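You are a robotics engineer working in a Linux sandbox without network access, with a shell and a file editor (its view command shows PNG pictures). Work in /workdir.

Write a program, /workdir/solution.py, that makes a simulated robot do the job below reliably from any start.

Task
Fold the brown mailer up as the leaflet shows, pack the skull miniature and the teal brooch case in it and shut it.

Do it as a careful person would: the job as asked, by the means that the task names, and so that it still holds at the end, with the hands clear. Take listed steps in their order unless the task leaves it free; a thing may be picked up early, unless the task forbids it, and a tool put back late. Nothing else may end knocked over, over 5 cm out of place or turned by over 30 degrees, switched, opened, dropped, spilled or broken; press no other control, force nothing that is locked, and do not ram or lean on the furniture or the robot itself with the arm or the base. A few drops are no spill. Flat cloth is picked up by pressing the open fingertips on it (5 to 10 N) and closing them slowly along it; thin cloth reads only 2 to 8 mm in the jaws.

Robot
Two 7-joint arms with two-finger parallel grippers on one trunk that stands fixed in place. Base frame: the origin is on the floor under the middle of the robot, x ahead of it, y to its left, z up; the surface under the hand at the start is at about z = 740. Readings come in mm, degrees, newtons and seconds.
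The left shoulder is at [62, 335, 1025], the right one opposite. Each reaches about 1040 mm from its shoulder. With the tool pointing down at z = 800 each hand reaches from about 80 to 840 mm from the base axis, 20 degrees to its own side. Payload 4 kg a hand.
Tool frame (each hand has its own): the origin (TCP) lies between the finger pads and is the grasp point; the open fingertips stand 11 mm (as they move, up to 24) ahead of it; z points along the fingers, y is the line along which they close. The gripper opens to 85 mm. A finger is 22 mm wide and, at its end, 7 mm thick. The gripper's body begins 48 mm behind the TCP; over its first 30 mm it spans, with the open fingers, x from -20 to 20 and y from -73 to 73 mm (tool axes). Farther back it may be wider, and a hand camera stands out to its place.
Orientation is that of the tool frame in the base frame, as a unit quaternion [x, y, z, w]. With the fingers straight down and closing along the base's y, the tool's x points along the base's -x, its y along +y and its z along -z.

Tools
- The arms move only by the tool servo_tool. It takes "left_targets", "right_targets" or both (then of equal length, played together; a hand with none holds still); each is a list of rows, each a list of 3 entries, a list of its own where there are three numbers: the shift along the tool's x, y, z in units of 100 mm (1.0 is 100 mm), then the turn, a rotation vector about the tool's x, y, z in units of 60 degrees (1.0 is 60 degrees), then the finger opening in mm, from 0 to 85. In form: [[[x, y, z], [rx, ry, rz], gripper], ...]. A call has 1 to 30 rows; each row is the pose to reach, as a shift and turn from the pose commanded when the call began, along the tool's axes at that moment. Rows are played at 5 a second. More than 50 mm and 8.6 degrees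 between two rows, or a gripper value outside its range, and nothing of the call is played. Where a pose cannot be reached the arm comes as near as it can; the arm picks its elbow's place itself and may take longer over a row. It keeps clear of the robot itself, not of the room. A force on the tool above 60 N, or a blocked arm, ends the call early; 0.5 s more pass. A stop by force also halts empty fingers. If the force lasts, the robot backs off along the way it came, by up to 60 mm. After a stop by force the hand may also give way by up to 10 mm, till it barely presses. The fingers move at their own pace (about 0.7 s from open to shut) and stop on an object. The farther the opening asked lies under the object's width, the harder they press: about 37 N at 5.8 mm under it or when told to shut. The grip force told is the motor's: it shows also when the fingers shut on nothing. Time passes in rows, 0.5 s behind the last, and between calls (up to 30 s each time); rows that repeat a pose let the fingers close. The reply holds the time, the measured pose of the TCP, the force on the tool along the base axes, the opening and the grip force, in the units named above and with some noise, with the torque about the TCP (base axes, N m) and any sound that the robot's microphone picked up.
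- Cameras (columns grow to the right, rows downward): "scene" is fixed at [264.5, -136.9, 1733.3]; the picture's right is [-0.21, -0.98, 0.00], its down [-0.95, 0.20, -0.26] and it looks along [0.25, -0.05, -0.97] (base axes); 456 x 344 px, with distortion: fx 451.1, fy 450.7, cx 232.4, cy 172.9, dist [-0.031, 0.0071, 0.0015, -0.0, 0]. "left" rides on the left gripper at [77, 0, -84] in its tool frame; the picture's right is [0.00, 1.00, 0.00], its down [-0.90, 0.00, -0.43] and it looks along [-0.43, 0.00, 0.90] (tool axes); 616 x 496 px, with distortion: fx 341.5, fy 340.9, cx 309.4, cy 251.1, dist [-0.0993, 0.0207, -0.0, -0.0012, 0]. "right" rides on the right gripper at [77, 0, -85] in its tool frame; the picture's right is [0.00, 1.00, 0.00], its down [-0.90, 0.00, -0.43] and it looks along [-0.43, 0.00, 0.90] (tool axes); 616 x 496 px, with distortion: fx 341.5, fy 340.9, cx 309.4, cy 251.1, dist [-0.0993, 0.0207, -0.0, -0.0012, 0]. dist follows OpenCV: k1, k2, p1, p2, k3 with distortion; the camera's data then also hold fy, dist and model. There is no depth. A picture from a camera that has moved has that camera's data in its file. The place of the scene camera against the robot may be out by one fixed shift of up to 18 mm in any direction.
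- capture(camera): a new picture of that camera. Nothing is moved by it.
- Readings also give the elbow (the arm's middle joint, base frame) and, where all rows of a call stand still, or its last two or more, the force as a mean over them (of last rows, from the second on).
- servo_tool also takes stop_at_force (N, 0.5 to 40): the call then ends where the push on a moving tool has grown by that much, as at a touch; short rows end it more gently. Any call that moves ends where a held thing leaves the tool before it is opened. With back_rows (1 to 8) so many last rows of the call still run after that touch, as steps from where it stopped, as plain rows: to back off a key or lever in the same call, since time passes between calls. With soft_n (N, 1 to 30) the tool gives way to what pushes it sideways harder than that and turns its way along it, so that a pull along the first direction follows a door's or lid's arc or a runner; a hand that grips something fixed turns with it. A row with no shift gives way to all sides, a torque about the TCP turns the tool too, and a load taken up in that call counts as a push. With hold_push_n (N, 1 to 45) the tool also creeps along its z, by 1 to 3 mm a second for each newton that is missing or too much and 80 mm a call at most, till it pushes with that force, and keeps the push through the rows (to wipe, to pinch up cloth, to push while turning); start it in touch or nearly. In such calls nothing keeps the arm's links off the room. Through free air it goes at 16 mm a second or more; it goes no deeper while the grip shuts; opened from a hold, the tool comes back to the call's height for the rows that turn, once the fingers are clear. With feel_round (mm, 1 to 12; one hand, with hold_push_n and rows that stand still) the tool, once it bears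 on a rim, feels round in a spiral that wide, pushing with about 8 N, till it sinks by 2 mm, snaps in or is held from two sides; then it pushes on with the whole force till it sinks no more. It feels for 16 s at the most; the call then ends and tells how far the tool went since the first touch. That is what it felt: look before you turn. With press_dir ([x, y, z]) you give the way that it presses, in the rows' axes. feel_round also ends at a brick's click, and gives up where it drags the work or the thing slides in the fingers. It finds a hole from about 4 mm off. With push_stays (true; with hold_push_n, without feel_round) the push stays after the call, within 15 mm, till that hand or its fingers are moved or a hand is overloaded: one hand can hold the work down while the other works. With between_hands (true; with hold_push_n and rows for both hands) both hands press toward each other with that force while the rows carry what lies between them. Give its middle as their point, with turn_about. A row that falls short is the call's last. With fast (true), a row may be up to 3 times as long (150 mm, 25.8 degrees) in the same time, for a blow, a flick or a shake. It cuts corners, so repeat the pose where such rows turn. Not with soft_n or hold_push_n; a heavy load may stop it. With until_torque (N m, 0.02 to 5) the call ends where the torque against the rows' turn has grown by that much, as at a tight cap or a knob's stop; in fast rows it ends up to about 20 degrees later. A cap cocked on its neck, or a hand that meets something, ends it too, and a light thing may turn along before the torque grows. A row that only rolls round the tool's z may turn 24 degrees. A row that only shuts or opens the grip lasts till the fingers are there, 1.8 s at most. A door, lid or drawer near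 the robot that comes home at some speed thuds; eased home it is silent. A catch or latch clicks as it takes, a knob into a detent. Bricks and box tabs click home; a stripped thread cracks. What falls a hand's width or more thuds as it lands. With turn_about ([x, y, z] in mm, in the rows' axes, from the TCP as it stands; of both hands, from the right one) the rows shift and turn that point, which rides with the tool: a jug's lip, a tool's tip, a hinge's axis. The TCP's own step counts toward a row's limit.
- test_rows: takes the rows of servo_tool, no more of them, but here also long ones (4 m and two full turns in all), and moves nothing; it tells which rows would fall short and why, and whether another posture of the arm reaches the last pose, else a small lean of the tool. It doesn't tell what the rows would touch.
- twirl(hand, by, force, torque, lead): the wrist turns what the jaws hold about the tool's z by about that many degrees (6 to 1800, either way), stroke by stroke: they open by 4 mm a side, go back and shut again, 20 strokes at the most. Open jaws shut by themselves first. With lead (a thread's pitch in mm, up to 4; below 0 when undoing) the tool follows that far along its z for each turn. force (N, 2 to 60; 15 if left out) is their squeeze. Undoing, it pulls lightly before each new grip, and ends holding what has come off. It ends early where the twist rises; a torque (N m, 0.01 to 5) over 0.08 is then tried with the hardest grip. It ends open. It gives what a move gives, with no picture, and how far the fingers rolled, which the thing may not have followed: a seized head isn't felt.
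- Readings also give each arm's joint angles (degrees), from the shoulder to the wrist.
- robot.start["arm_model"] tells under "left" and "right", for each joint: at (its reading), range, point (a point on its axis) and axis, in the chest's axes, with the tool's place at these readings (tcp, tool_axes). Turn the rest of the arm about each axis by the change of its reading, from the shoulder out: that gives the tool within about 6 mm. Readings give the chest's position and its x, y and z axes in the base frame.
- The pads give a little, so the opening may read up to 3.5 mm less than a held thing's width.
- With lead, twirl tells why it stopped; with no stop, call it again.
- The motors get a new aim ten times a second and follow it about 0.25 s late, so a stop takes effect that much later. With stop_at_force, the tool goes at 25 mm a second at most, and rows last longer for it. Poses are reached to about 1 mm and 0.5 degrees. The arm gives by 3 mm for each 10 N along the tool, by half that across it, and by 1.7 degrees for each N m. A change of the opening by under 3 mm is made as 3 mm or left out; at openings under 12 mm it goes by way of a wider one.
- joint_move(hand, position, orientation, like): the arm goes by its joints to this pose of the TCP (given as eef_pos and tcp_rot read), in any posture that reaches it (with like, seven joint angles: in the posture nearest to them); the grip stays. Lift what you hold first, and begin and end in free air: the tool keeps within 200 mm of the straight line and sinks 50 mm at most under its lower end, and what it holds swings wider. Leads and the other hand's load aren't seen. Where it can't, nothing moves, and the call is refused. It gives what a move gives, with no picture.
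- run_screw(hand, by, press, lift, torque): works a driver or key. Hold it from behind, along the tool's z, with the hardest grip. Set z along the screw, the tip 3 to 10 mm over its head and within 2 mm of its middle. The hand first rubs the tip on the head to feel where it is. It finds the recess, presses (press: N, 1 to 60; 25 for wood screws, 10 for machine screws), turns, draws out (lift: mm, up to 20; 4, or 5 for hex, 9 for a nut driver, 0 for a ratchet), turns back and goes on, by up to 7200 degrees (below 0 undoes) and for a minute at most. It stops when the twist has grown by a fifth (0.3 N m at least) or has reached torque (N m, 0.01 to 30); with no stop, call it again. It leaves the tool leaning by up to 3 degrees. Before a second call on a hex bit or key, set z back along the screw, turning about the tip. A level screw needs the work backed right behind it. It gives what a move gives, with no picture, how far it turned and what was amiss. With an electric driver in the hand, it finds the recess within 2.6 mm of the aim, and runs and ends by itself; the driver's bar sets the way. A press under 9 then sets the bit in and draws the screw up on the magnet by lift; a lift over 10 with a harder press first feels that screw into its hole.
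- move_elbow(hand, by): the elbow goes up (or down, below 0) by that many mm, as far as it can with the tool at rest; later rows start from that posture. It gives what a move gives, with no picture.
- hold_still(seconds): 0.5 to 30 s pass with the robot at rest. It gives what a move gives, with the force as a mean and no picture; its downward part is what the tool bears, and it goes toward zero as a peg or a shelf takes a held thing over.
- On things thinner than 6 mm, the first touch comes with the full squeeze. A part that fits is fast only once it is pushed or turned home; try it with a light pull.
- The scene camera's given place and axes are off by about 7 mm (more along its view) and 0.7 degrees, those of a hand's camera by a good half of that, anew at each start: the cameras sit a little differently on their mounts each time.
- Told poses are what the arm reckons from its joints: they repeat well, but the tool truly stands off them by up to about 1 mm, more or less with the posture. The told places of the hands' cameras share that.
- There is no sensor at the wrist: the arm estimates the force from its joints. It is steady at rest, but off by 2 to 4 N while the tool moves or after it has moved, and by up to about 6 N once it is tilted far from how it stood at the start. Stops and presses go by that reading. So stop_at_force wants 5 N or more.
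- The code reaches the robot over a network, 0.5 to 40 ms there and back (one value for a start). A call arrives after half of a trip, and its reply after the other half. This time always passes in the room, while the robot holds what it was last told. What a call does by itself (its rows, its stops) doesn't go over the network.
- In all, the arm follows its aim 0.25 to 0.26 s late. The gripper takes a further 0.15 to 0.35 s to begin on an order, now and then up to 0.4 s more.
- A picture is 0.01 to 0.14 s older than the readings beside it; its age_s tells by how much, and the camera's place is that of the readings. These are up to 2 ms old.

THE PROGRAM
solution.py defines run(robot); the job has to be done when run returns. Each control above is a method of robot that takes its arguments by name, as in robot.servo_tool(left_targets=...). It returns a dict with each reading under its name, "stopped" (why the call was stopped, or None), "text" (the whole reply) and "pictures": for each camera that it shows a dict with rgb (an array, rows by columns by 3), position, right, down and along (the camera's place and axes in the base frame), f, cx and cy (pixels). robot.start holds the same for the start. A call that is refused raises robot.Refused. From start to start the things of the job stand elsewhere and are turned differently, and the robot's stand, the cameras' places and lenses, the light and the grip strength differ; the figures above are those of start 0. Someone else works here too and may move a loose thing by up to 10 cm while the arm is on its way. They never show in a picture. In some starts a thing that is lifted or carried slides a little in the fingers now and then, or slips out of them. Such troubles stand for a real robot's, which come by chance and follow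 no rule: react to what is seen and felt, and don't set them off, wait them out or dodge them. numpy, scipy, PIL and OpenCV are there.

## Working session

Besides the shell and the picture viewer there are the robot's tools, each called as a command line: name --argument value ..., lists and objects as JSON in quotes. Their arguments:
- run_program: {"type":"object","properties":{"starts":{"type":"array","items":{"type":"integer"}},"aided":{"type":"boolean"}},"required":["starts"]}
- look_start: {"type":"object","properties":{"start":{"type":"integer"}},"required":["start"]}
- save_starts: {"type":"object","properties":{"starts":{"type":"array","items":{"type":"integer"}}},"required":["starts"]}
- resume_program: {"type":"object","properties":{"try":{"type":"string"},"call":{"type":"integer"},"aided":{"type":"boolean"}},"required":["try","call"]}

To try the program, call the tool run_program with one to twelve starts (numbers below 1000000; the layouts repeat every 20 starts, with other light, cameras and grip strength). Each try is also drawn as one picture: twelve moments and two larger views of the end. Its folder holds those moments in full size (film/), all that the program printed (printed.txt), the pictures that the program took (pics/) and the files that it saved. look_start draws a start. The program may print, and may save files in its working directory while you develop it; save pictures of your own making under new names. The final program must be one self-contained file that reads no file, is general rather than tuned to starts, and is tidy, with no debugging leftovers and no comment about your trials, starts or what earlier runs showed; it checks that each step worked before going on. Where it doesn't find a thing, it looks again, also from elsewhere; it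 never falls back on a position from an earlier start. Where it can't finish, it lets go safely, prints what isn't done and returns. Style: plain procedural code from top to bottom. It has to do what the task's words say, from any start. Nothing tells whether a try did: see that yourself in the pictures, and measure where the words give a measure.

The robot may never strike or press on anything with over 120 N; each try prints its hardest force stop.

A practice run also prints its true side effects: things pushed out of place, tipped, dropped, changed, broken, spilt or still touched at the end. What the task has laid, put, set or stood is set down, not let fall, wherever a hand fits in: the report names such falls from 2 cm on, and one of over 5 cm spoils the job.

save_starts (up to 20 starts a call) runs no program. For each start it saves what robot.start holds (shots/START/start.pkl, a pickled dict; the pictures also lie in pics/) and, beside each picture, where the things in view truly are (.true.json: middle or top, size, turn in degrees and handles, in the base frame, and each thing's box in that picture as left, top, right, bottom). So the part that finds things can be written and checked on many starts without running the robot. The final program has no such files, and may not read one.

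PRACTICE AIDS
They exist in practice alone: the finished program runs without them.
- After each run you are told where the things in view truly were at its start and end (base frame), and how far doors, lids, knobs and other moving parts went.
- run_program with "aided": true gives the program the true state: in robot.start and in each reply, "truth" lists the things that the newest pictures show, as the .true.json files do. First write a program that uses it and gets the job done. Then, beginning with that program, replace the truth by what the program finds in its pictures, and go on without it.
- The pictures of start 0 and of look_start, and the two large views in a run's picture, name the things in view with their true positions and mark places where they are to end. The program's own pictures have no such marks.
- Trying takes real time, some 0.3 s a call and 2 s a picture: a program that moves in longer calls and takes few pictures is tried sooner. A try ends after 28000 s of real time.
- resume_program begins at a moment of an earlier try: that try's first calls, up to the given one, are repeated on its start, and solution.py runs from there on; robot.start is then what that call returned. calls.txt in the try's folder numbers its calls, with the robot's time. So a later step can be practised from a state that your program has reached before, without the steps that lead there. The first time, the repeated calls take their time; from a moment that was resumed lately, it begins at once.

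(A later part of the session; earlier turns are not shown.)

```bash
cd /workdir; ls; ls src dev; wc -l src/* dev/*; cat src/1_motion.py
```

```text
dev
pics
runs
shots
solution.py
src
start0
view
dev:
__pycache__
aided1.py
base.py
cam.py
dry.py
exp.py
fake.py
hook.py
kin.py
lib.py
model.py
mont.py
sheet.py
t1.py
t2.py
t3.py
t4.py
t5.py
t6.py
truth.py

src:
1_motion.py
3_steps.py
    331 src/1_motion.py
    324 src/3_steps.py
      0 dev/__pycache__
     88 dev/aided1.py
     24 dev/base.py
     15 dev/cam.py
     18 dev/dry.py
     16 dev/exp.py
     42 dev/fake.py
     40 dev/hook.py
     49 dev/kin.py
    416 dev/lib.py
    130 dev/model.py
     11 dev/mont.py
     15 dev/sheet.py
     16 dev/t1.py
     20 dev/t2.py
     15 dev/t3.py
      8 dev/t4.py
     13 dev/t5.py
     12 dev/t6.py
      7 dev/truth.py
   1610 total
"""Fold the brown mailer, pack the skull miniature and the brooch case in it and shut it.

Lengths are in mm and angles in degrees. The mailer's own frame has its origin under the middle of
the floor panel, u to the right, v toward the lid and w up. A pose is (TCP, tool axes, opening) in
the base frame.
"""
import re
from types import SimpleNamespace

import cv2
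import numpy as np
from numpy import interp
from scipy.optimize import least_squares
from scipy.spatial.transform import Rotation

U, V, UP = np.eye(3)
SIDE = {'left': -1, 'right': 1}
OTHER = {'left': 'right', 'right': 'left'}
SQUARE = -90.0      # turn of the mailer with its front wall toward the robot
WRIST = 310.0       # from the TCP back to the wrist joint
CARD = 2.8          # thickness of the card
DEPTH = 51.5        # from the middle of the floor to the front and back creases

S = SimpleNamespace()


class Trouble(Exception):
    """A step did not work."""


# ---------------------------------------------------------------- geometry

def unit(vector):
    vector = np.array(vector, float)
    return vector / np.linalg.norm(vector)


def sin(angle):
    return np.sin(np.radians(angle))


def cos(angle):
    return np.cos(np.radians(angle))


def wrap(angle, period=360):
    return (angle + period / 2) % period - period / 2


def span(first, last, step):
    return np.linspace(first, last, int(abs(last - first) / step) + 2)


def turn(axis, angle):
    x, y, z = axis
    cross = np.array([[0, -z, y], [z, 0, -x], [-y, x, 0]])
    return np.eye(3) + sin(angle) * cross + (1 - cos(angle)) * cross @ cross


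def set_frame(x, y, yaw):
    """Say where the mailer's frame lies."""
    S.place = np.array([x, y, yaw], float)
    S.origin = np.array([x, y, S.table])
    S.axes = turn(UP, yaw)


def to_base(point):
    return S.origin + S.axes @ np.array(point, float)


def lean(du, dv):
    """Direction of the fingers when the hand leans toward u and v by these angles."""
    return unit([-np.tan(np.radians(du)), -np.tan(np.radians(dv)), -1])


def tool_axes(z, camera):
    y = unit(np.cross(z, camera))
    return np.column_stack([np.cross(y, unit(z)), y, unit(z)])


def tip_length(opening):
    """How far the fingertips stand ahead of the TCP."""
    return np.sqrt(57.5 ** 2 - (37 - (85.4 - opening) / 2) ** 2) - 33


def hand(point, z, camera, opening=0, offset=(0, 0, 0)):
    """Pose with the middle of the fingertips (plus an offset in tool axes) at a point."""
    axes = S.axes @ tool_axes(z, camera)
    return to_base(point) - axes @ (np.array(offset) + tip_length(opening) * UP), axes, opening


def leading(point, z, camera, toward):
    """Pose with the edge of the shut fingertips that faces `toward` at a point."""
    way = tool_axes(z, camera).T @ toward
    offset = 11 * np.sign(way[0]) * U if abs(way[0]) > abs(way[1]) else 7 * np.sign(way[1]) * V
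    return hand(point, z, camera, 0, offset)


def against(point, normal, z, camera):
    """Pose whose shut fingertips lie against a plane, on the side of its normal."""
    way = np.abs(tool_axes(z, camera).T @ normal)
    return hand(point + normal * (11 * way[0] + 7 * way[1]), z, camera)


def shifted(pose, by, opening=None):
    return pose[0] + S.axes @ np.array(by, float), pose[1], pose[2] if opening is None else opening


def turned(pose, point, axis, angle):
    rotation, middle = turn(S.axes @ axis, angle), to_base(point)
    return middle + rotation @ (pose[0] - middle), rotation @ pose[1], pose[2]


def step_count(a, b, mm, degrees):
    angle = np.degrees(Rotation.from_matrix(a[1].T @ b[1]).magnitude())
    return max(1, int(np.ceil(max(np.linalg.norm(b[0] - a[0]) / mm, angle / degrees))))


def steps_between(a, b, count):
    twist = Rotation.from_matrix(a[1].T @ b[1]).as_rotvec()
    return [(a[0] + (b[0] - a[0]) * f, a[1] @ Rotation.from_rotvec(twist * f).as_matrix(),
             a[2] + (b[2] - a[2]) * f) for f in np.arange(1, count + 1) / count]


# ---------------------------------------------------------------- moving the arms

def measured(h):
    axes = Rotation.from_quat(S.reply[h + '_tcp_rot']).as_matrix()
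    return np.array(S.reply[h + '_eef_pos'], float), axes, S.aim[h][2]


def fingertips(h):
    position, axes, _ = measured(h)
    return position + axes[:, 2] * tip_length(min(85, S.reply[h + '_opening']))


def play(rows, options):
    """One servo call. Keeps track of the commanded poses and of the clicks heard."""
    targets = {}
    for h, poses in rows.items():
        start, axes, _ = S.aim[h]
        targets[h + '_targets'] = [
            [(axes.T @ (p - start) / 100).tolist(),
             (Rotation.from_matrix(axes.T @ r).as_rotvec(degrees=True) / 60).tolist(),
             float(np.clip(g, 0, 85))] for p, r, g in poses]
    S.reply = S.robot.servo_tool(**targets, **options)
    S.clicks += bool(re.search(r'heard:.*click', S.reply['text']))
    for h, poses in rows.items():
        S.aim[h] = poses[-1]
        if S.reply['stopped'] or 'hold_push_n' in options or 'out of reach' in S.reply['text']:
            S.aim[h] = measured(h)


def move(ways, mm=40, degrees=8, loosely=False, **options):
    """Lead one or both hands through their waypoints. True if a touch that was asked for ended it."""
    last, rows = dict(S.aim), {h: [] for h in ways}
    for i in range(max(map(len, ways.values()))):
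        goal = {h: way[min(i, len(way) - 1)] for h, way in ways.items()}
        count = max(step_count(last[h], goal[h], mm, degrees) for h in ways)
        for h in ways:
            rows[h] += steps_between(last[h], goal[h], count)
        last = goal
    total, done = len(rows[next(iter(ways))]), 0
    while done < total:
        end = done + 1
        while end < min(total, done + 30) and all(
                Rotation.from_matrix(S.aim[h][1].T @ rows[h][end][1]).magnitude() < 2.8 for h in ways):
            end += 1
        play({h: rows[h][done:end] for h in ways}, options)
        stopped = str(S.reply['stopped'] or '')
        if 'held thing' in stopped:
            row = re.search(r'row (\d+)', S.reply['text'])
            done += max(0, int(row.group(1)) - 2) if row else 0
            return move({h: rows[h][done:] for h in ways}, mm, degrees, loosely, **options)
        if 'out of reach' in S.reply['text']:
            if loosely:
                return False
            raise Trouble('a pose is out of reach')
        if stopped and 'stop_at_force' in options:
            return True
        if stopped:
            raise Trouble('the arm was stopped: ' + stopped)
        done = end
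    return False


def jaws(h, opening):
    move({h: [(*S.aim[h][:2], opening)] * 2})


def pressing_down(h, force):
    return dict(hold_push_n=force, press_dir=(S.aim[h][1].T @ -UP).tolist())


def touch_down(h, pose):
    """Feel down to what lies at the height of this pose."""
    move({h: [shifted(pose, 35 * UP), shifted(pose, 7 * UP)]})
    if not move({h: [shifted(pose, -8 * UP)]}, mm=2, stop_at_force=6):
        raise Trouble('the fingers found nothing to press on')


def hold_down(h, pose, force):
    touch_down(h, pose)
    move({h: [S.aim[h]] * 5}, push_stays=True, **pressing_down(h, force))


# ---------------------------------------------------------------- choosing the arm's posture

def forward(arm, joints):
    """Tool place, tool axes, and each joint's axis and point."""
    rotation, shift = np.eye(3), S.chest
    axes, points = np.empty((7, 3)), np.empty((7, 3))
    for i in range(7):
        axes[i], points[i] = rotation @ arm['axis'][i], rotation @ arm['point'][i] + shift
        rotation = rotation @ turn(unit(arm['axis'][i]), joints[i] - arm['at'][i])
        shift = points[i] - rotation @ arm['point'][i]
    return rotation @ arm['tcp'] + shift, rotation @ arm['tool_axes'].T, axes, points


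def inverse(arm, pose, joints, swivel=None):
    """Joint angles near the given ones that reach a pose, and the elbow's place; else None."""
    for _ in range(25 if swivel is None else 60):
        position, rotation, axes, points = forward(arm, joints)
        error = np.r_[(pose[0] - position) / 300, Rotation.from_matrix(pose[1] @ rotation.T).as_rotvec()]
        jacobian = np.vstack([np.cross(axes, position - points).T / 300, axes.T])
        if swivel is not None:
            jacobian = np.vstack([jacobian, np.eye(7)[2]])
            error = np.r_[error, np.radians(swivel - joints[2])]
        if error @ error < 1e-4:
            return joints, points[3]
        damped = jacobian @ jacobian.T + 1e-3 * np.eye(len(error))
        change = np.degrees(jacobian.T @ np.linalg.solve(damped, error))
        joints = joints + change * min(1, 25 / np.abs(change).max())
    return None


def merit(h, joints, path):
    """How well the arm follows a path from these joint angles: 20 is best, under 0 it fails."""
    arm, last = S.arms[h], path[0]
    limit = min(-400, S.lane - 470) if h == 'right' else -np.inf
    worst = 20
    for a, b in zip(path, path[1:]):
        for pose in steps_between(a, b, step_count(a, b, 25, 7)):
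            if step_count(last, pose, 20, 6) == 1:
                continue
            last, found = pose, inverse(arm, pose, joints)
            if found is None:
                return -np.inf
            joints, elbow = found
            room = np.minimum(joints - arm['range'][:, 0], arm['range'][:, 1] - joints).min()
            worst = min(worst, room, 12 + (elbow[1] - limit) / 3, 12 + (560 - elbow[1]) / 5,
                        12 + (elbow[2] - 1130) / 5)
    return worst


def postures(h, pose):
    """The different sets of joint angles, elbow up, that reach a pose."""
    found = []
    for swivel in (-45, -30, -15, 0, 15, 30, 45):
        for wrist in ((0, 60), (90, 60), (-90, 60), (0, -60)):
            result = inverse(S.arms[h], pose, np.array([20., 45, swivel, 85, *wrist, 0]), swivel)
            if result is not None:
                joints = wrap(result[0])
                if joints[1] > 0 and all(np.abs(joints - other).max() > 3 for other in found):
                    found.append(joints)
    return found


def raised(pose):
    """The pose, lifted over everything that stands at the work."""
    return np.r_[pose[0][:2], max(pose[0][2], S.table + S.headroom)], pose[1], pose[2]


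def waiting_pose(h, axes, opening):
    """The hand, so turned, high up on its own side of the work."""
    wrist = np.array([450, S.lane - SIDE[h] * 290, S.table + 560])
    return wrist + WRIST * axes[:, 2], axes, opening


def withdraw(h):
    """Take a free hand up and out to its own side."""
    goal = waiting_pose(h, *S.aim[h][1:])
    if np.linalg.norm(goal[0] - S.aim[h][0]) > 5:
        move({h: [raised(S.aim[h]), goal]}, mm=48, loosely=True)


def approach(h, path, afresh=False):
    """Bring a free hand to a path's start, from above, in a posture that can follow all of it."""
    now, above = np.array(S.reply[h + '_joint angles']), raised(path[0])
    here = raised(S.aim[h])
    routes = [[here, above]]
    if step_count(here, above, np.inf, 100) > 1:
        routes += [[here, (here[0], turn(UP, roll) @ here[1], here[2]), above] for roll in (110, -110)]
    direct, route = max(((merit(h, now, [S.aim[h]] + r + path), r) for r in routes), key=lambda m: m[0])
    if direct < 12 or afresh:
        waiting = waiting_pose(h, above[1], S.aim[h][2])
        choices = [(min(15, merit(h, q, [waiting, above] + path)) - 0.012 * np.abs(q - now).max(), q)
                   for q in postures(h, waiting)]
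        best, posture = max(choices, key=lambda m: m[0], default=(-np.inf, None))
        if max(best, direct) < -10:
            raise Trouble('the arm has no posture for the next step')
        if best > direct or afresh:
            if not afresh:
                withdraw(h)
            change_posture(h, waiting, posture)
            route = [above]
    move({h: route + path[:1]}, mm=48)


def change_posture(h, pose, joints):
    for _ in range(3):
        S.reply = S.robot.joint_move(hand=h, position=pose[0].tolist(), like=joints.tolist(),
                                     orientation=Rotation.from_matrix(pose[1]).as_quat().tolist())
        if 'held thing' not in str(S.reply['stopped']):
            break
    S.aim[h] = pose
    if S.reply['stopped'] or np.linalg.norm(measured(h)[0] - pose[0]) > 3:
        S.aim[h] = measured(h)
        raise Trouble('the arm did not reach its posture')


def begin(robot):
    start = robot.start
    S.robot, S.reply, S.clicks, S.table = robot, start, 0, 740.0
    S.chest = np.array(start['chest position'], float)
    S.arms = {h: {key: np.array(start['arm_model'][h][key], float)
                  for key in ('axis', 'point', 'at', 'range', 'tcp', 'tool_axes')} for h in SIDE}
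    S.aim = {h: (None, None, min(85, start[h + '_opening'])) for h in SIDE}
    S.aim = {h: measured(h) for h in SIDE}
    S.lane, S.headroom = 30.0, 130
    set_frame(540, S.lane, SQUARE)wc: dev/__pycache__: Is a directory
```

```bash
cd /workdir; cat src/3_steps.py
```

```text
# ---------------------------------------------------------------- folding

def blank_route(goal):
    """Places that the flat blank passes on its way; it is turned where there is room for that."""
    pivot = 42 * V

    def about(place, sign):
        return np.r_[place[:2] + sign * (turn(UP, place[2]) @ pivot)[:2], place[2]]

    first = about(S.place, 1)
    last = about(np.r_[goal[:2], first[2] + wrap(goal[2] - first[2])], 1)
    stops = [first, last]
    if abs(last[2] - first[2]) > 8:
        stops[1:1] = [np.array([S.edge + 110, goal[1], yaw]) for yaw in (first[2], last[2])]
    route = [S.place]
    for a, b in zip(stops, stops[1:]):
        count = int(np.abs((b - a) / (15, 15, 5)).max()) + 1
        route += [about(place, -1) for place in np.linspace(a, b, count + 1)[1:]]
    return route


def slide_blank(route):
    """Steer the blank between two fingertips set in opposite notches, through up to 60 degrees."""
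    route = [place for place in route if abs(place[2] - route[0][2]) <= 60]

    def notch(place, su, sv):
        return place[:2] + (turn(UP, place[2]) @ (125.5 * su, 52.5 * sv, 0))[:2]

    def in_notch(place, su, sv, camera, gap=0.0):
        corner, axes = notch(place, su, sv), turn(UP, place[2])
        tool = tool_axes(unit([interp(corner[0], [680, 740], [0, 0.14]), 0, -1]), camera)
        point = np.r_[corner, S.table]
        for normal, extra in ((su * axes[:, 0], gap), (sv * axes[:, 1], gap), (UP, 0)):
            point = point + normal * (np.abs(tool.T @ normal) @ (11, 7, 0) + extra)
        return point - tool[:, 2] * tip_length(0), tool, 0

    middle = route[len(route) // 2]
    su, sv = max(((su, sv) for su in (1, -1) for sv in (1, -1)), key=lambda c: np.mean(
        [notch(place, *c)[1] - notch(place, -c[0], -c[1])[1] for place in (route[0], middle, route[-1])]))
    ways = {}
    for h, corner in (('left', (su, sv)), ('right', (-su, -sv))):
        camera = U if h == 'left' else -U
        beside = in_notch(route[0], *corner, camera, 6)
        ways[h] = [in_notch(place, *corner, camera) for place in route]
        approach(h, [shifted(beside, 25 * UP)] + ways[h])
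        move({h: [shifted(beside, 5 * UP)]})
        height = 0.6
        if move({h: [shifted(beside, -3 * UP)]}, mm=2, stop_at_force=6):
            height += np.clip(measured(h)[0][2] - beside[0][2], -2, 2)
        ways[h] = [shifted(pose, height * UP) for pose in [beside] + ways[h]]
        ways[h].append(shifted(in_notch(route[-1], *corner, camera, 4), 3 * UP))
        ways[h].append(shifted(ways[h][-1], 40 * UP))
    move({h: way[:2] for h, way in ways.items()}, mm=4)
    move({h: way[2:] for h, way in ways.items()}, mm=12)
    set_frame(*route[-1][:2], wrap(route[-1][2]))


def on_wall(v, angle, u, r):
    """Point on the outer face of the front (v = -1) or back (v = 1) wall, r from its crease."""
    return np.array([u, v * (DEPTH + r * cos(angle) + 1.4 * sin(angle)),
                     1.4 + r * sin(angle) - 1.4 * cos(angle)])


def start_back_wall():
    """Hold the back wall down and lift the rest of the blank by its overhanging front edge."""
    def under(angle, r, crease):
        point = on_wall(-1, angle, interp(angle, [10, 70], [30, 50]), r) + (DEPTH + crease) * V
        z = lean(interp(angle, [10, 70], [-20, 15]), interp(angle, [15, 80], [-46, -5]))
        return leading(point, z, -V, V)

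    hold = hand((-40, 82, CARD), lean(-6, 20), V, 40)
    approach('left', [shifted(hold, 80 * UP), hold])
    hold_down('left', hold, 20)
    way_in = [under(30, 110, -DEPTH), under(-15, 80, -DEPTH), under(-22, 48, -DEPTH)]
    lift = [under(a, 146, DEPTH) for a in span(-1, 105, 5)]
    way_out = [under(a, 146, DEPTH) for a in span(105, 35, 9)] + [under(35, 200, DEPTH)]
    way_out.append(hand((170, -100, 170), lean(10, -10), -V))
    approach('right', way_in + lift + way_out)
    move({'right': way_in})
    move({'right': lift}, mm=14)
    move({'right': way_out}, mm=25)
    move({'left': [shifted(S.aim['left'], (0, 10, 40)), shifted(S.aim['left'], (-30, 0, 160))]}, mm=25)
    S.headroom = 250


def hold_flap():
    """Press the right flap on the table, which also lays the floor flat again."""
    hold = hand((175, 0, CARD), -UP, U, 54)
    approach('right', [shifted(hold, 100 * UP), hold])
    move({'right': [shifted(hold, 35 * UP)]}, mm=20)
    hold_down('right', hold, 20)
    S.holder = 'right'


def crease_back_wall():
    """Fold the back wall right over and press it, so that it springs back to upright."""
    def behind(angle):
        point = on_wall(1, angle, interp(angle, [105, 130], [-95, -10]), interp(angle, [105, 130], [113, 56]))
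        return leading(point, lean(interp(angle, [95, 130], [-48, -4]), 0), V, -V)

    way_in = [hand((-190, 160, 70), lean(-48, 0), V), behind(20)]
    fold = [behind(a) for a in span(20, 145, 5)]
    approach('left', way_in + fold)
    move({'left': way_in})
    move({'left': fold}, mm=14)
    move({'left': [shifted(S.aim['left'], -10 * min(1, k / 14) * V) for k in range(1, 25)]},
         **pressing_down('left', 45))
    move({'left': [behind(a) for a in span(157, 85, 8)] + [hand((-190, 130, 130), lean(-48, 0), V)]}, mm=20)


def crease_front_wall():
    """The same for the front wall, which overhangs the table's edge."""
    def before(angle, r):
        z = lean(interp(angle, [10, 90], [-15, 25]), interp(angle, [20, 80], [-45, -4]))
        return leading(on_wall(-1, angle, interp(angle, [20, 90], [35, 55]), r), z, -V, V)

    z = lean(0, -13)
    hold = hand((-55, 18, CARD), z, -V, 70)
    way_in = [hand((-55, -60, 70), z, -V, 70), hand((-55, 8, 45), z, -V, 70)]
    approach('left', way_in + [hold])
    move({'left': way_in})
    hold_down('left', hold, 25)
    S.holder = 'left'
    way_in = [hand((100, -160, 150), lean(0, -10), -V), hand((35, -135, 30), lean(0, -30), -V),
              before(-15, 75), before(-20, 50)]
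    fold = [before(a, interp(a, [90, 135], [49, 53])) for a in span(-20, 145, 7)]
    way_out = [before(a, 52) for a in (160, 140, 120, 100, 80)] + [before(80, 90), hand((190, -100, 170), -UP, -V)]
    approach('right', way_in + fold + way_out)
    move({'right': way_in})
    move({'right': fold}, mm=10)
    move({'right': [shifted(S.aim['right'], 9 * min(1, k / 12) * V) for k in range(1, 20)]},
         **pressing_down('right', 45))
    move({'right': way_out})
    move({'left': [shifted(S.aim['left'], (0, -22, 75)), shifted(S.aim['left'], (-110, -70, 130))]})
    S.holder = None


def front_grip(h, w, opening, v=-DEPTH):
    return hand((50 * SIDE[h], v, w), lean(12 * SIDE[h], 0), SIDE[h] * U, opening)


def hold_front(h):
    """Pinch the front wall, to keep the mailer still for the other hand."""
    way = [shifted(front_grip(h, 80, 36), (10 * SIDE[h], -4, 0)), front_grip(h, 25, 36)]
    approach(h, way)
    move({h: way})
    move({h: [front_grip(h, 25, 0)] * 4}, mm=6)
    S.holder = h


def release_front():
    h, S.holder = S.holder, None
    if h:
        jaws(h, 30)
        move({h: [shifted(S.aim[h], (8 * SIDE[h], 0, 60)), shifted(S.aim[h], (120 * SIDE[h], -20, 150))]})


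def push_back(goal):
    """Carry the mailer by its front wall from the table's edge to where it is finished."""
    hold_front('right')
    move({'right': [front_grip('right', 28, 0)]})
    set_frame(*goal)
    move({'right': [front_grip('right', 28, 0), front_grip('right', 25, 0)]}, mm=15)


def ear_sweep(s, v):
    """Shut fingers take an ear from behind and fold it flat against its wall."""
    z = lean(55 * s, 14) if v > 0 else lean(35 * s, -6)
    path = [hand((101 * s, 105 * v, 24), z, -V), hand((101 * s, 92 * v, 24), z, -V)]
    for b in span(-12, 174, 10):
        if v > 0:
            z = lean(s * interp(b, [30, 70, 110], [55, 46, 28]), interp(b, [-12, 30, 70, 110], [12, 0, -15, -28]))
            height = interp(b, [0, 60], [21, 17])
        else:
            z = lean(s * interp(b, [0, 60], [35, 22]), interp(b, [100, 160], [-6, 2]))
            height = 23
        along, outward = s * cos(b) * U - v * sin(b) * V, s * sin(b) * U + v * cos(b) * V
        crease = np.array([80 * s, DEPTH * v, 1.4 + height])
        path.append(against(crease + interp(b, [-12, 10, 60], [30, 35, 32]) * along + 1.4 * outward, outward, z, -V))
    return path


def fold_ears(h):
    s = SIDE[h]
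    back, front = ear_sweep(s, 1), ear_sweep(s, -1)
    way_in = [shifted(back[0], (70 * s, -20, 110)), shifted(back[0], (45 * s, 0, 35)), back[0]]
    across = [shifted(back[-1], -28 * V), hand((42 * s, -2, 22), lean(22 * s, -20), -V),
              hand((60 * s, -25, 100), lean(22 * s, -15), -V), shifted(front[0], (20 * s, 0, 80)), front[0]]
    way_out = [shifted(front[-1], (-8 * s, 14, 0)), hand((42 * s, -16, 30), lean(15 * s, -4), -V),
               hand((50 * s, -25, 95), lean(15 * s, -6), -V), hand((170 * s, -40, 130), lean(25 * s, -6), -V)]
    approach(h, way_in + back + across + front + way_out)
    move({h: way_in})
    move({h: back}, mm=10)
    move({h: across})
    move({h: front}, mm=10)
    move({h: way_out})


def raise_back_wall(h):
    """Push the back wall a little past upright, by the lid's wing."""
    s = SIDE[h]
    push = [against(on_wall(1, a, 92 * s, 113), sin(a) * V - cos(a) * UP, lean(52 * s, 15), -V)
            for a in span(68, 97, 5)]
    way_in = [shifted(push[0], (80 * s, 10, 0)), push[0]]
    approach(h, way_in + push)
    move({h: way_in})
    move({h: push}, mm=10)
    move({h: push[::-1] + way_in[:1]})


def roll_side(h, pivot):
    """Raise a side wall, roll it over the ears and press its tab home."""
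    s, holder = SIDE[h], OTHER[h]

    def outer_finger(u, w, tilt, opening, face):
        z = lean(s * tilt, 0)
        inward = np.sign(tool_axes(z, -V)[:, 1] @ (-s * U))
        return hand((s * u, -7, w), z, -V, opening, inward * (opening / 2 + face) * V)

    up = [outer_finger(83.2 + 103 * cos(a) + 1.4 * sin(a), 1.4 + 103 * sin(a) - 1.4 * cos(a) + interp(a, [0, 20], [10, 0]),
                       interp(a, [30, 88], [48, 25]), 0, 7) for a in span(5, 88, 5)]
    over = [outer_finger(83.2 - 45 * sin(a) + 1.4 * cos(a), 59.5 + 45 * cos(a) + 1.4 * sin(a),
                         interp(a, [0, 80], [25, 3]), interp(a, [0, 80], [0, 62]), 7) for a in span(7, 90, 7)]
    for a in span(6.6, 66, 7):
        r = interp(a, [0, 50], [38, 50])
        u = 76.3 - r * cos(a) - 1.4 * sin(a)
        opening = 84.6 + interp(a, [0, 45, 66], [16, 6, 1]) - u
        over.append(outer_finger(u, 59.5 - r * sin(a) + 1.4 * cos(a), interp(a, [0, 45], [3, 0]), opening, 0))
    squeeze = [hand((s * (84.6 - max(g, 9.7) / 2), -7, 10), -UP, -V, g)
               for g in (24, 24, 20, 20, 16, 16, 12, 12, 8, 8, 8)]
    beside = shifted(up[0], (35 * s, 0, 4))
    approach(h, [shifted(beside, 60 * UP), beside] + up + over)

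    level = S.aim[holder]
    tilted = turned(level, (-s * pivot, 0, 0), V, -s * np.degrees(42 / (pivot + 200)))
    move({h: [beside], holder: [shifted(tilted, -UP)]}, mm=15)
    move({h: [up[0]]}, mm=15)
    move({holder: [level]}, mm=8)
    move({h: up}, mm=12)
    move({h: over + squeeze}, mm=8)
    move({h: [hand((80 * s, -7, 10), -UP, -V, 34)] * 3
          + [hand((80 * s, -7, 75), -UP, -V, 34), hand((78 * s, -7, 72), -UP, -V)]})
    jaws(h, 0)
    move({h: [hand((78 * s, -7, 52), -UP, -V)]}, mm=2)
    move({h: [hand((78 * s, -7, 85), -UP, -V), hand((170 * s, -30, 120), -UP, -V)]})


# ---------------------------------------------------------------- shutting

def crease_wing(h):
    """Fold a wing against the lid; the jaws end shut on both."""
    s = SIDE[h]
    z = lean(72 * s, 0)
    forward_finger = np.sign(tool_axes(z, UP)[:, 1] @ -V)
    fold = []
    for b in span(-15, 165, 10):
        u = 71.5 + 37 * cos(b) + 1.4 * sin(b) + interp(b, [0, 60, 120, 160], [-6, 3, 3, 0])
        v = DEPTH - 37 * sin(b) + 1.4 * cos(b)
        opening = interp(b, [-15, 60], [30, 48]) if b < 90 else interp(b, [140, 165], [58, 55]) - v
        offset = forward_finger * (opening / 2 + interp(b, [75, 105], [7, 0])) * V
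        fold.append(hand((s * u, v, 119), z, UP, opening, offset))
    way_in = [shifted(fold[0], (90 * s, 15, 20)), shifted(fold[0], 12 * V), fold[0]]
    approach(h, way_in + fold)
    move({h: way_in})
    move({h: fold + [hand((36 * s, 50, 119), z, UP)] * 3}, mm=10)


def release_wing(h):
    s = SIDE[h]
    z = lean(72 * s, 0)
    move({h: [hand((40 * s, 42, 119), z, UP, 40), hand((85 * s, 38, 119), z, UP, 48)]}, mm=10)
    move({h: [hand((200 * s, 38, 160), z, UP, 48)]})


def crease_tuck_flap(h):
    s = SIDE[h]
    fold = []
    for a in span(-15, 112, 10):
        normal = cos(a) * V + sin(a) * UP
        point = np.array([25 * s, DEPTH - 35 * sin(a), 158.8 + 35 * cos(a)]) + 1.4 * normal
        fold.append(against(point, normal, lean(8 * s, 0), -V))
    way_in = [shifted(fold[0], (40 * s, -20, 70)), shifted(fold[0], (0, 10, 50)), fold[0]]
    way_out = [shifted(fold[-1], (0, -20, 20)), shifted(fold[-1], (30 * s, -35, 90))]
    approach(h, way_in + fold + way_out)
    move({h: way_in})
    move({h: fold}, mm=10)
    move({h: way_out})


def hold_side(h):
    """Press on top of a side wall from outside, clear of the lid's way."""
    s = SIDE[h]
    hold = hand((82 * s, 0, 61), lean(80 * s, 0), UP, 60, -11 * U)
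    approach(h, [shifted(hold, (90 * s, 0, 90)), hold])
    hold_down(h, hold, 22)


def lid_points(lid, flap, on_lid, on_flap):
    """Points on the outside of the lid and of the tuck flap, so far from the crease between them."""
    along = [np.array([0, -sin(a), cos(a)]) for a in (lid, lid + flap)]
    outward = [np.array([0, cos(a), sin(a)]) for a in (lid, lid + flap)]
    crease = np.array([0, DEPTH, 59.4]) + 99.4 * along[0]
    return crease - on_lid * along[0] + 1.4 * outward[0], crease + on_flap * along[1] + 1.4 * outward[1]


def shut_lid(h):
    """With one finger on the lid and one on the tuck flap, bend the flap in and lower the lid."""
    camera = SIDE[h] * U
    lower = [hand(lid_points(a, interp(a, [0, 45], [62, 68]), 18, 35)[1] + 23 * V, -UP, camera, 46)
             for a in span(-10, 40, 5)]
    tuck = []
    for k in np.linspace(0, 1, 12):
        rear, front = lid_points(interp(k, [0, .5, .7, 1], [45, 51, 58, 72]), interp(k, [0, .5, .7, 1], [68, 112, 122, 110]),
                                 interp(k, [0, .5], [18, 28]), interp(k, [0, .5, 1], [35, 27, 24]))
        tuck.append(hand((rear + front) / 2, np.cross(rear - front, U), camera, np.linalg.norm(rear - front)))
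    for lid, opening, tilt in ((73, 45, 10), (75, 56, 0), (80, 56, 0), (85, 56, 0), (90, 56, 0), (93, 56, 0)):
        across = turn(U, tilt) @ V
        tuck.append(hand(lid_points(lid, 90, 26, 0)[0] - across * opening / 2, np.cross(across, U), camera, opening))
    approach(h, [shifted(lower[0], 30 * UP)] + lower + tuck)
    move({h: lower}, mm=8)
    move({h: tuck}, mm=4)
    move({h: [shifted(S.aim[h], 100 * UP)]})
```

```bash
cd /workdir; cat dev/hook.py dev/aided1.py; cat dev/dry.py dev/fake.py
```

```text
# ======== development hook
import pickle, os, sys, time, traceback
np.set_printoptions(precision=1, suppress=True, linewidth=200)
class Proxy:
    def __init__(s, robot): s.robot=robot; s.start=robot.start; s.Refused=robot.Refused; s.n=0; s.truth={}
    def __getattr__(s, name):
        f=getattr(s.robot,name)
        def call(**kw):
            r=f(**kw); s.n+=1
            if 'truth' in r:
                t=r['truth']; t=t['things'] if isinstance(t,dict) else t
                if name=='capture': s.truth={x['name'].replace('brown mailer ',''):x for x in t}
            ex=[l for l in r['text'].split('\n') if not l.startswith(('t:','left_','right_','chest','head pan','left joints allow','right joints allow')) and 'changed by as much' not in l and 'held thing' not in l and l.strip()]
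            if 'stop_at_force' in kw: ex=[l for l in ex if not l.startswith('stopped')]
            if ex and name!='capture': log('  !',s.n,[l[:150] for l in ex])
            if name!='capture': CALLS.append((s.n,TAG[0],name,kw,{k:v for k,v in r.items() if k not in('pictures','truth')}))
            if name=='capture':
                h=kw['camera']
                DATA.append(dict(n=s.n,tag=TAG[0],h=h,pic=r['pictures'][h],truth=s.truth,place=S.place.copy(),
                    tcp={k:(S.reply[k+'_eef_pos'],S.reply[k+'_tcp_rot'],S.reply[k+'_opening']) for k in SIDE}))
            return r
        return call
CALLS=[]; DATA=[]; TAG=['']; LOG=[]
def log(*a):
    with open('log.txt','a') as f: print(*a,file=f)
SH=lambda n:''.join(w[0] for w in n.split()).upper()
def tline(T):
    m=T.get('brown mailer')
    return (f"{m['centre'][:2]} {m['yaw']:.0f} t{m['tilt']} " if m else '')+' '.join(f"{SH(n)}={x['now']:.0f}" for n,x in sorted(T.items()) if 'now' in x and abs(x['now'])>0.5)
def dump():
    for d in DATA:
        if 'rgb' in d['pic']:
            d['pic']=dict(d['pic']); d['pic']['png']=cv2.imencode('.png',d['pic'].pop('rgb'))[1]
    pickle.dump(CALLS,open('calls.pkl','wb')); pickle.dump(DATA,open('data.pkl','wb'))
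def checkpoint(name):
    TAG[0]=name
    d={k:v for k,v in vars(S).items() if k not in('robot','reply')}
    pickle.dump(d,open(f'state_{S.robot.n}.pkl','wb')); log('==',name,'call',S.robot.n,'t',S.reply['t'],'clock',round(time.time()-T0))
T0=time.time()
def look_pose(h):
    s=SIDE[h]
    if S.aim[h][1][0,0]>0.5: return hand((140*s,-60,240),lean(20*s,-10),V,85)
    return hand((140*s,10,240),lean(20*s,0),-V,85)
def view(h,pose):
    if step_count(S.aim[h],pose,1,1)>1: approach(h,[pose])
    S.robot.capture(camera=h); return S.robot.truth
def survey(*hs):
    T={}
    for h in hs:
        P=look_pose(h); approach(h,[P]); T.update(view(h,P))
    m=T['brown mailer']; set_frame(*m['centre'][:2],m['yaw']); log('   ',tline(T)); return T
def calib(h):
    s=SIDE[h]
    P=[hand((110*s,20,240),lean(20*s,0),-V,85),hand((0,0,150),-UP,-V,85),hand((0,10,220),-UP,-s*U,85),hand((0,0,240),lean(0,-25),V,85),hand((60*s,50,200),lean(15*s,-5),V,85)]
    T={}
    if h=='right': P=P[2::-1]+[hand((40,20,200),-UP,U,85)]; P=[P[0],P[1],P[3],P[2]]
    approach(h,P,h=='right')
    for p in P: T.update(view(h,p))
    if h=='left': withdraw(h)
    return T
def item_pose(item,sym,w,g,width,flip=0):
    x,y,yaw=item
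    a=wrap(yaw-SQUARE,sym)+flip
    R=turn(UP,SQUARE+a)@tool_axes(lean(0,-10),-V)
    return np.array([x,y,S.table+w])-R[:,2]*tip_length(width),R,g
def take(item,sym,width,then):
    h='right'; P=lambda w,g:item_pose(item,sym,w,g,width)
    approach(h,[P(110,85),P(7,width+22),P(40,0)]+then); S.robot.capture(camera=h)
    move({h:[P(45,85)]}); S.robot.capture(camera=h)
    move({h:[P(30,width+22),P(7,width+22)]}); jaws(h,0); move({h:[P(42,0)]})
def park(item,sym,width,spot):
    h='right'; P=lambda w,g:item_pose((*spot,SQUARE),sym,w,g,width)
    take(item,sym,width,[P(42,0),P(7,0)])
    move({h:[P(42,0),P(7.5,0)]}); jaws(h,width+22); move({h:[P(110,width+22)]})
def pack(item,sym,width,u):
    h='right'; s=np.sign(u)
    def P(u,w,tilt):
        R=S.axes@turn(V,-s*tilt)@tool_axes(lean(0,-10),-V); return to_base((u,3,w))-R[:,2]*tip_length(width),R,0
    way=[P(230,42,0),P(150,88,0),P(u*0.5,88,12),P(u,45,12),P(u,22,12)]
    take(item,sym,width,way); move({h:way[:3]}); S.robot.capture(camera=h); move({h:way[3:]},mm=20); move({h:[P(u,15,12)]},mm=3)
    jaws(h,width+7); p,R,g=S.aim[h]; move({h:[(p-R[:,2]*30,R,g),(*P(u*0.5,100,12)[:2],g)]},mm=20)
ITEMS={'teal brooch case':(90,45,-33),'skull miniature':(180,50,31)}
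def items():
    T={}; keep=S.place.copy(); set_frame(540,S.lane-300,SQUARE)
    P=[hand((-60,0,270),lean(-10,0),-V,85),hand((40,0,270),lean(10,0),-V,85)]
    for p in P: T.update(view('right',p))
    set_frame(*keep)
    return {k:(*T[k]['centre'][:2],T[k]['yaw']) for k in ITEMS}
YP=[305,305,405,305,355,305,255,405,355,405,355,355,355,305,255,355,255,355,355,355]
def run(robot):
    robot=Proxy(robot)
    try: job(robot)
    except Exception as e: print(TAG[0],traceback.format_exc()[-600:]); log(S.reply['text'])
    dump()
def job(robot):
    begin(robot); S.holder=None; S.edge=420
    st=int(os.getcwd().split('start')[-1])%20
    checkpoint('cal'); T=calib('left'); calib('right')
    m=T['brown mailer']; set_frame(*m['centre'][:2],m['yaw']); S.lane=min(80,YP[st]-291)
    checkpoint('items'); I=items()
    spots=[(x,S.lane-y) for x in(490,590) for y in(340,440)]
    for k in sorted(I,key=lambda k:-I[k][1]):
        if I[k][1]>S.lane-310:
            o=[I[j] for j in I if j!=k][0]
            sp=max(spots,key=lambda p:min(130,np.hypot(p[0]-o[0],p[1]-o[1]))+0.1*p[1])
            park(I[k],*ITEMS[k][:2],sp); I[k]=(*sp,SQUARE)
    checkpoint('slide')
    while True:
        slide_blank(blank_route(np.array([470,S.lane,SQUARE]))); withdraw('right'); survey('left')
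        if abs(wrap(S.place[2]-SQUARE))<5: break
    checkpoint('bw1'); start_back_wall(); hold_flap(); survey('left')
    checkpoint('bw2'); crease_back_wall(); survey('left')
    checkpoint('fw'); crease_front_wall(); survey('right','left')
    checkpoint('push'); push_back((510,S.lane,SQUARE)); survey('left')
    checkpoint('earsL'); fold_ears('left'); survey('left')
    checkpoint('earsR'); release_front(); hold_front('left'); fold_ears('right'); survey('right')
    checkpoint('nudge'); raise_back_wall('right'); survey('right')
    checkpoint('rollR'); roll_side('right',205); survey('right')
    checkpoint('rollL'); release_front(); hold_front('right'); roll_side('left',85); release_front(); survey('left','right')
    checkpoint('pack'); withdraw('left'); I=items()
    for k in ITEMS:
        pack(I[k],*ITEMS[k]); view('right',hand((20,-10,150),lean(5,-5),-V,85)); T=survey('right'); log([(v['centre'],v['yaw'],v['tilt']) for k,v in T.items() if k in ITEMS])
    checkpoint('wings'); hold_front('left'); crease_wing('right'); release_front(); crease_tuck_flap('left'); crease_wing('left')
    release_wing('right'); release_wing('left'); survey('left','right')
    checkpoint('hold'); hold_side('right'); S.holder='right'; robot.capture(camera='right'); survey('left')
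    checkpoint('shut'); shut_lid('left'); robot.capture(camera='right'); move({'right':[shifted(S.aim['right'],(20,0,40))]}); S.holder=None; T=survey('left','right')
    print(tline(T),'clicks',S.clicks)
import sys; sys.path.insert(0,'/workdir/dev')
from fake import *; from truth import true
src=''.join(open(f'/workdir/{f}').read() for f in('src/1_motion.py','src/3_steps.py','dev/hook.py','dev/aided1.py'))
for st in map(int,sys.argv[1:]):
    G={}; exec(src,G); F=Fake(G,st); os.makedirs(f'/tmp/start{st}',exist_ok=True); os.chdir(f'/tmp/start{st}')
    T0={k:v for k,v in true(st).items()}
    def view(h,pose):
        G['step_count'](G['S'].aim[h],pose,1,1)>1 and G['approach'](h,[pose]); T=dict(T0)
        if G['TAG'][0]!='cal': T['brown mailer']=dict(centre=G['S'].place,yaw=G['S'].place[2],tilt=0)
        if G['TAG'][0]=='pack':
            for k,x in zip(G['ITEMS'],(490,590)):
                if T[k]['centre'][1]>G['S'].lane-310: T[k]=dict(centre=(x,G['S'].lane-340),yaw=-90,tilt=0)
        return T
    def cp(name): print(G['TAG'][0],F.summary(),round(F.t),end=' | '); G['TAG'][0]=name
    G['view']=view; G['checkpoint']=cp; G['log']=lambda *a:0; G['tline']=lambda T:''
    t=time.time(); print('\n##',st,end=' ')
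    try: G['job'](F); cp('end'); print('cpu',round(time.time()-t))
    except G['Trouble'] as e: print('TROUBLE',G['TAG'][0],e)
"""kinematic dry run: prints joint margins per stage"""
import sys,pickle,numpy as np,os,time
from scipy.spatial.transform import Rotation as Rot
class Fake:
    class Refused(Exception): pass
    def __init__(s,G,st):
        s.G=G; s.start=pickle.load(open(f'/workdir/shots/{st}/start.pkl','rb'))
        s.q={h:np.array(s.start[h+'_joint angles']) for h in('left','right')}
        s.cmd={h:(np.array(s.start[h+'_eef_pos']),Rot.from_quat(s.start[h+'_tcp_rot']).as_matrix(),85) for h in s.q}
        s.t=0; s.el=0; s.worst={h:(99,0) for h in s.q}; s.ext=[]
    def reply(s,stopped=None):
        r=dict(stopped=stopped,text='',t=round(s.t))
        for h in s.q:
            r[h+'_eef_pos']=s.cmd[h][0]; r[h+'_tcp_rot']=Rot.from_matrix(s.cmd[h][1]).as_quat(); r[h+'_opening']=s.cmd[h][2]; r[h+'_joint angles']=s.q[h]
        return r
    def reach(s,h,pose,q=None):
        arm=s.G['S'].arms[h]; f=s.G['inverse'](arm,pose,s.q[h] if q is None else np.array(q))
        if f is None: s.worst[h]=(-99,0); s.cmd[h]=pose; return
        s.q[h]=f[0]; s.cmd[h]=pose; m=np.minimum(f[0]-arm['range'][:,0],arm['range'][:,1]-f[0])
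        if h=='right': s.el=min(getattr(s,'el',0),f[1][1])
        s.worst[h]=min(s.worst[h],(round(m.min()),m.argmin()+1))
    def servo_tool(s,left_targets=None,right_targets=None,**kw):
        for h,rows in(('left',left_targets),('right',right_targets)):
            if rows is None: continue
            assert len(rows)<=30
            if 'stop_at_force' in kw: rows=rows[:max(1,len(rows)//2)]
            p,R,_=s.cmd[h]; n=len(rows)
            for d,w,g in rows: s.reach(h,(p+R@np.array(d)*100,R@Rot.from_rotvec(np.array(w)*60,degrees=True).as_matrix(),g))
        s.t+=n*0.2+0.5
        return s.reply('force' if 'stop_at_force' in kw else None)
    def joint_move(s,hand,position,orientation,like):
        q0=s.q[hand]; s.reach(hand,(np.array(position),Rot.from_quat(orientation).as_matrix(),s.cmd[hand][2]),like); s.t+=1+np.abs(q0-s.q[hand]).max()/28
        P=np.array([s.G['forward'](s.G['S'].arms[hand],q0+(s.q[hand]-q0)*f)[0] for f in np.linspace(0,1,15)])
        s.ext.append((hand,P))
        return s.reply()
    def capture(s,camera):
        r=s.reply(); r['pictures']={camera:{}}; return r
    def summary(s):
        o=' '.join(f'{h[0]}:{s.worst[h][0]}(j{s.worst[h][1]})' for h in s.q if s.worst[h][0]<99); S=s.G['S']
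        o+=' J'+''.join(h[0] for h,P in s.ext)+(f' wall {s.el-(S.lane-597):.0f}' if s.el-(S.lane-597)<130 else ''); s.el=0
        s.worst={h:(99,0) for h in s.q}; s.ext=[]
        return o
```

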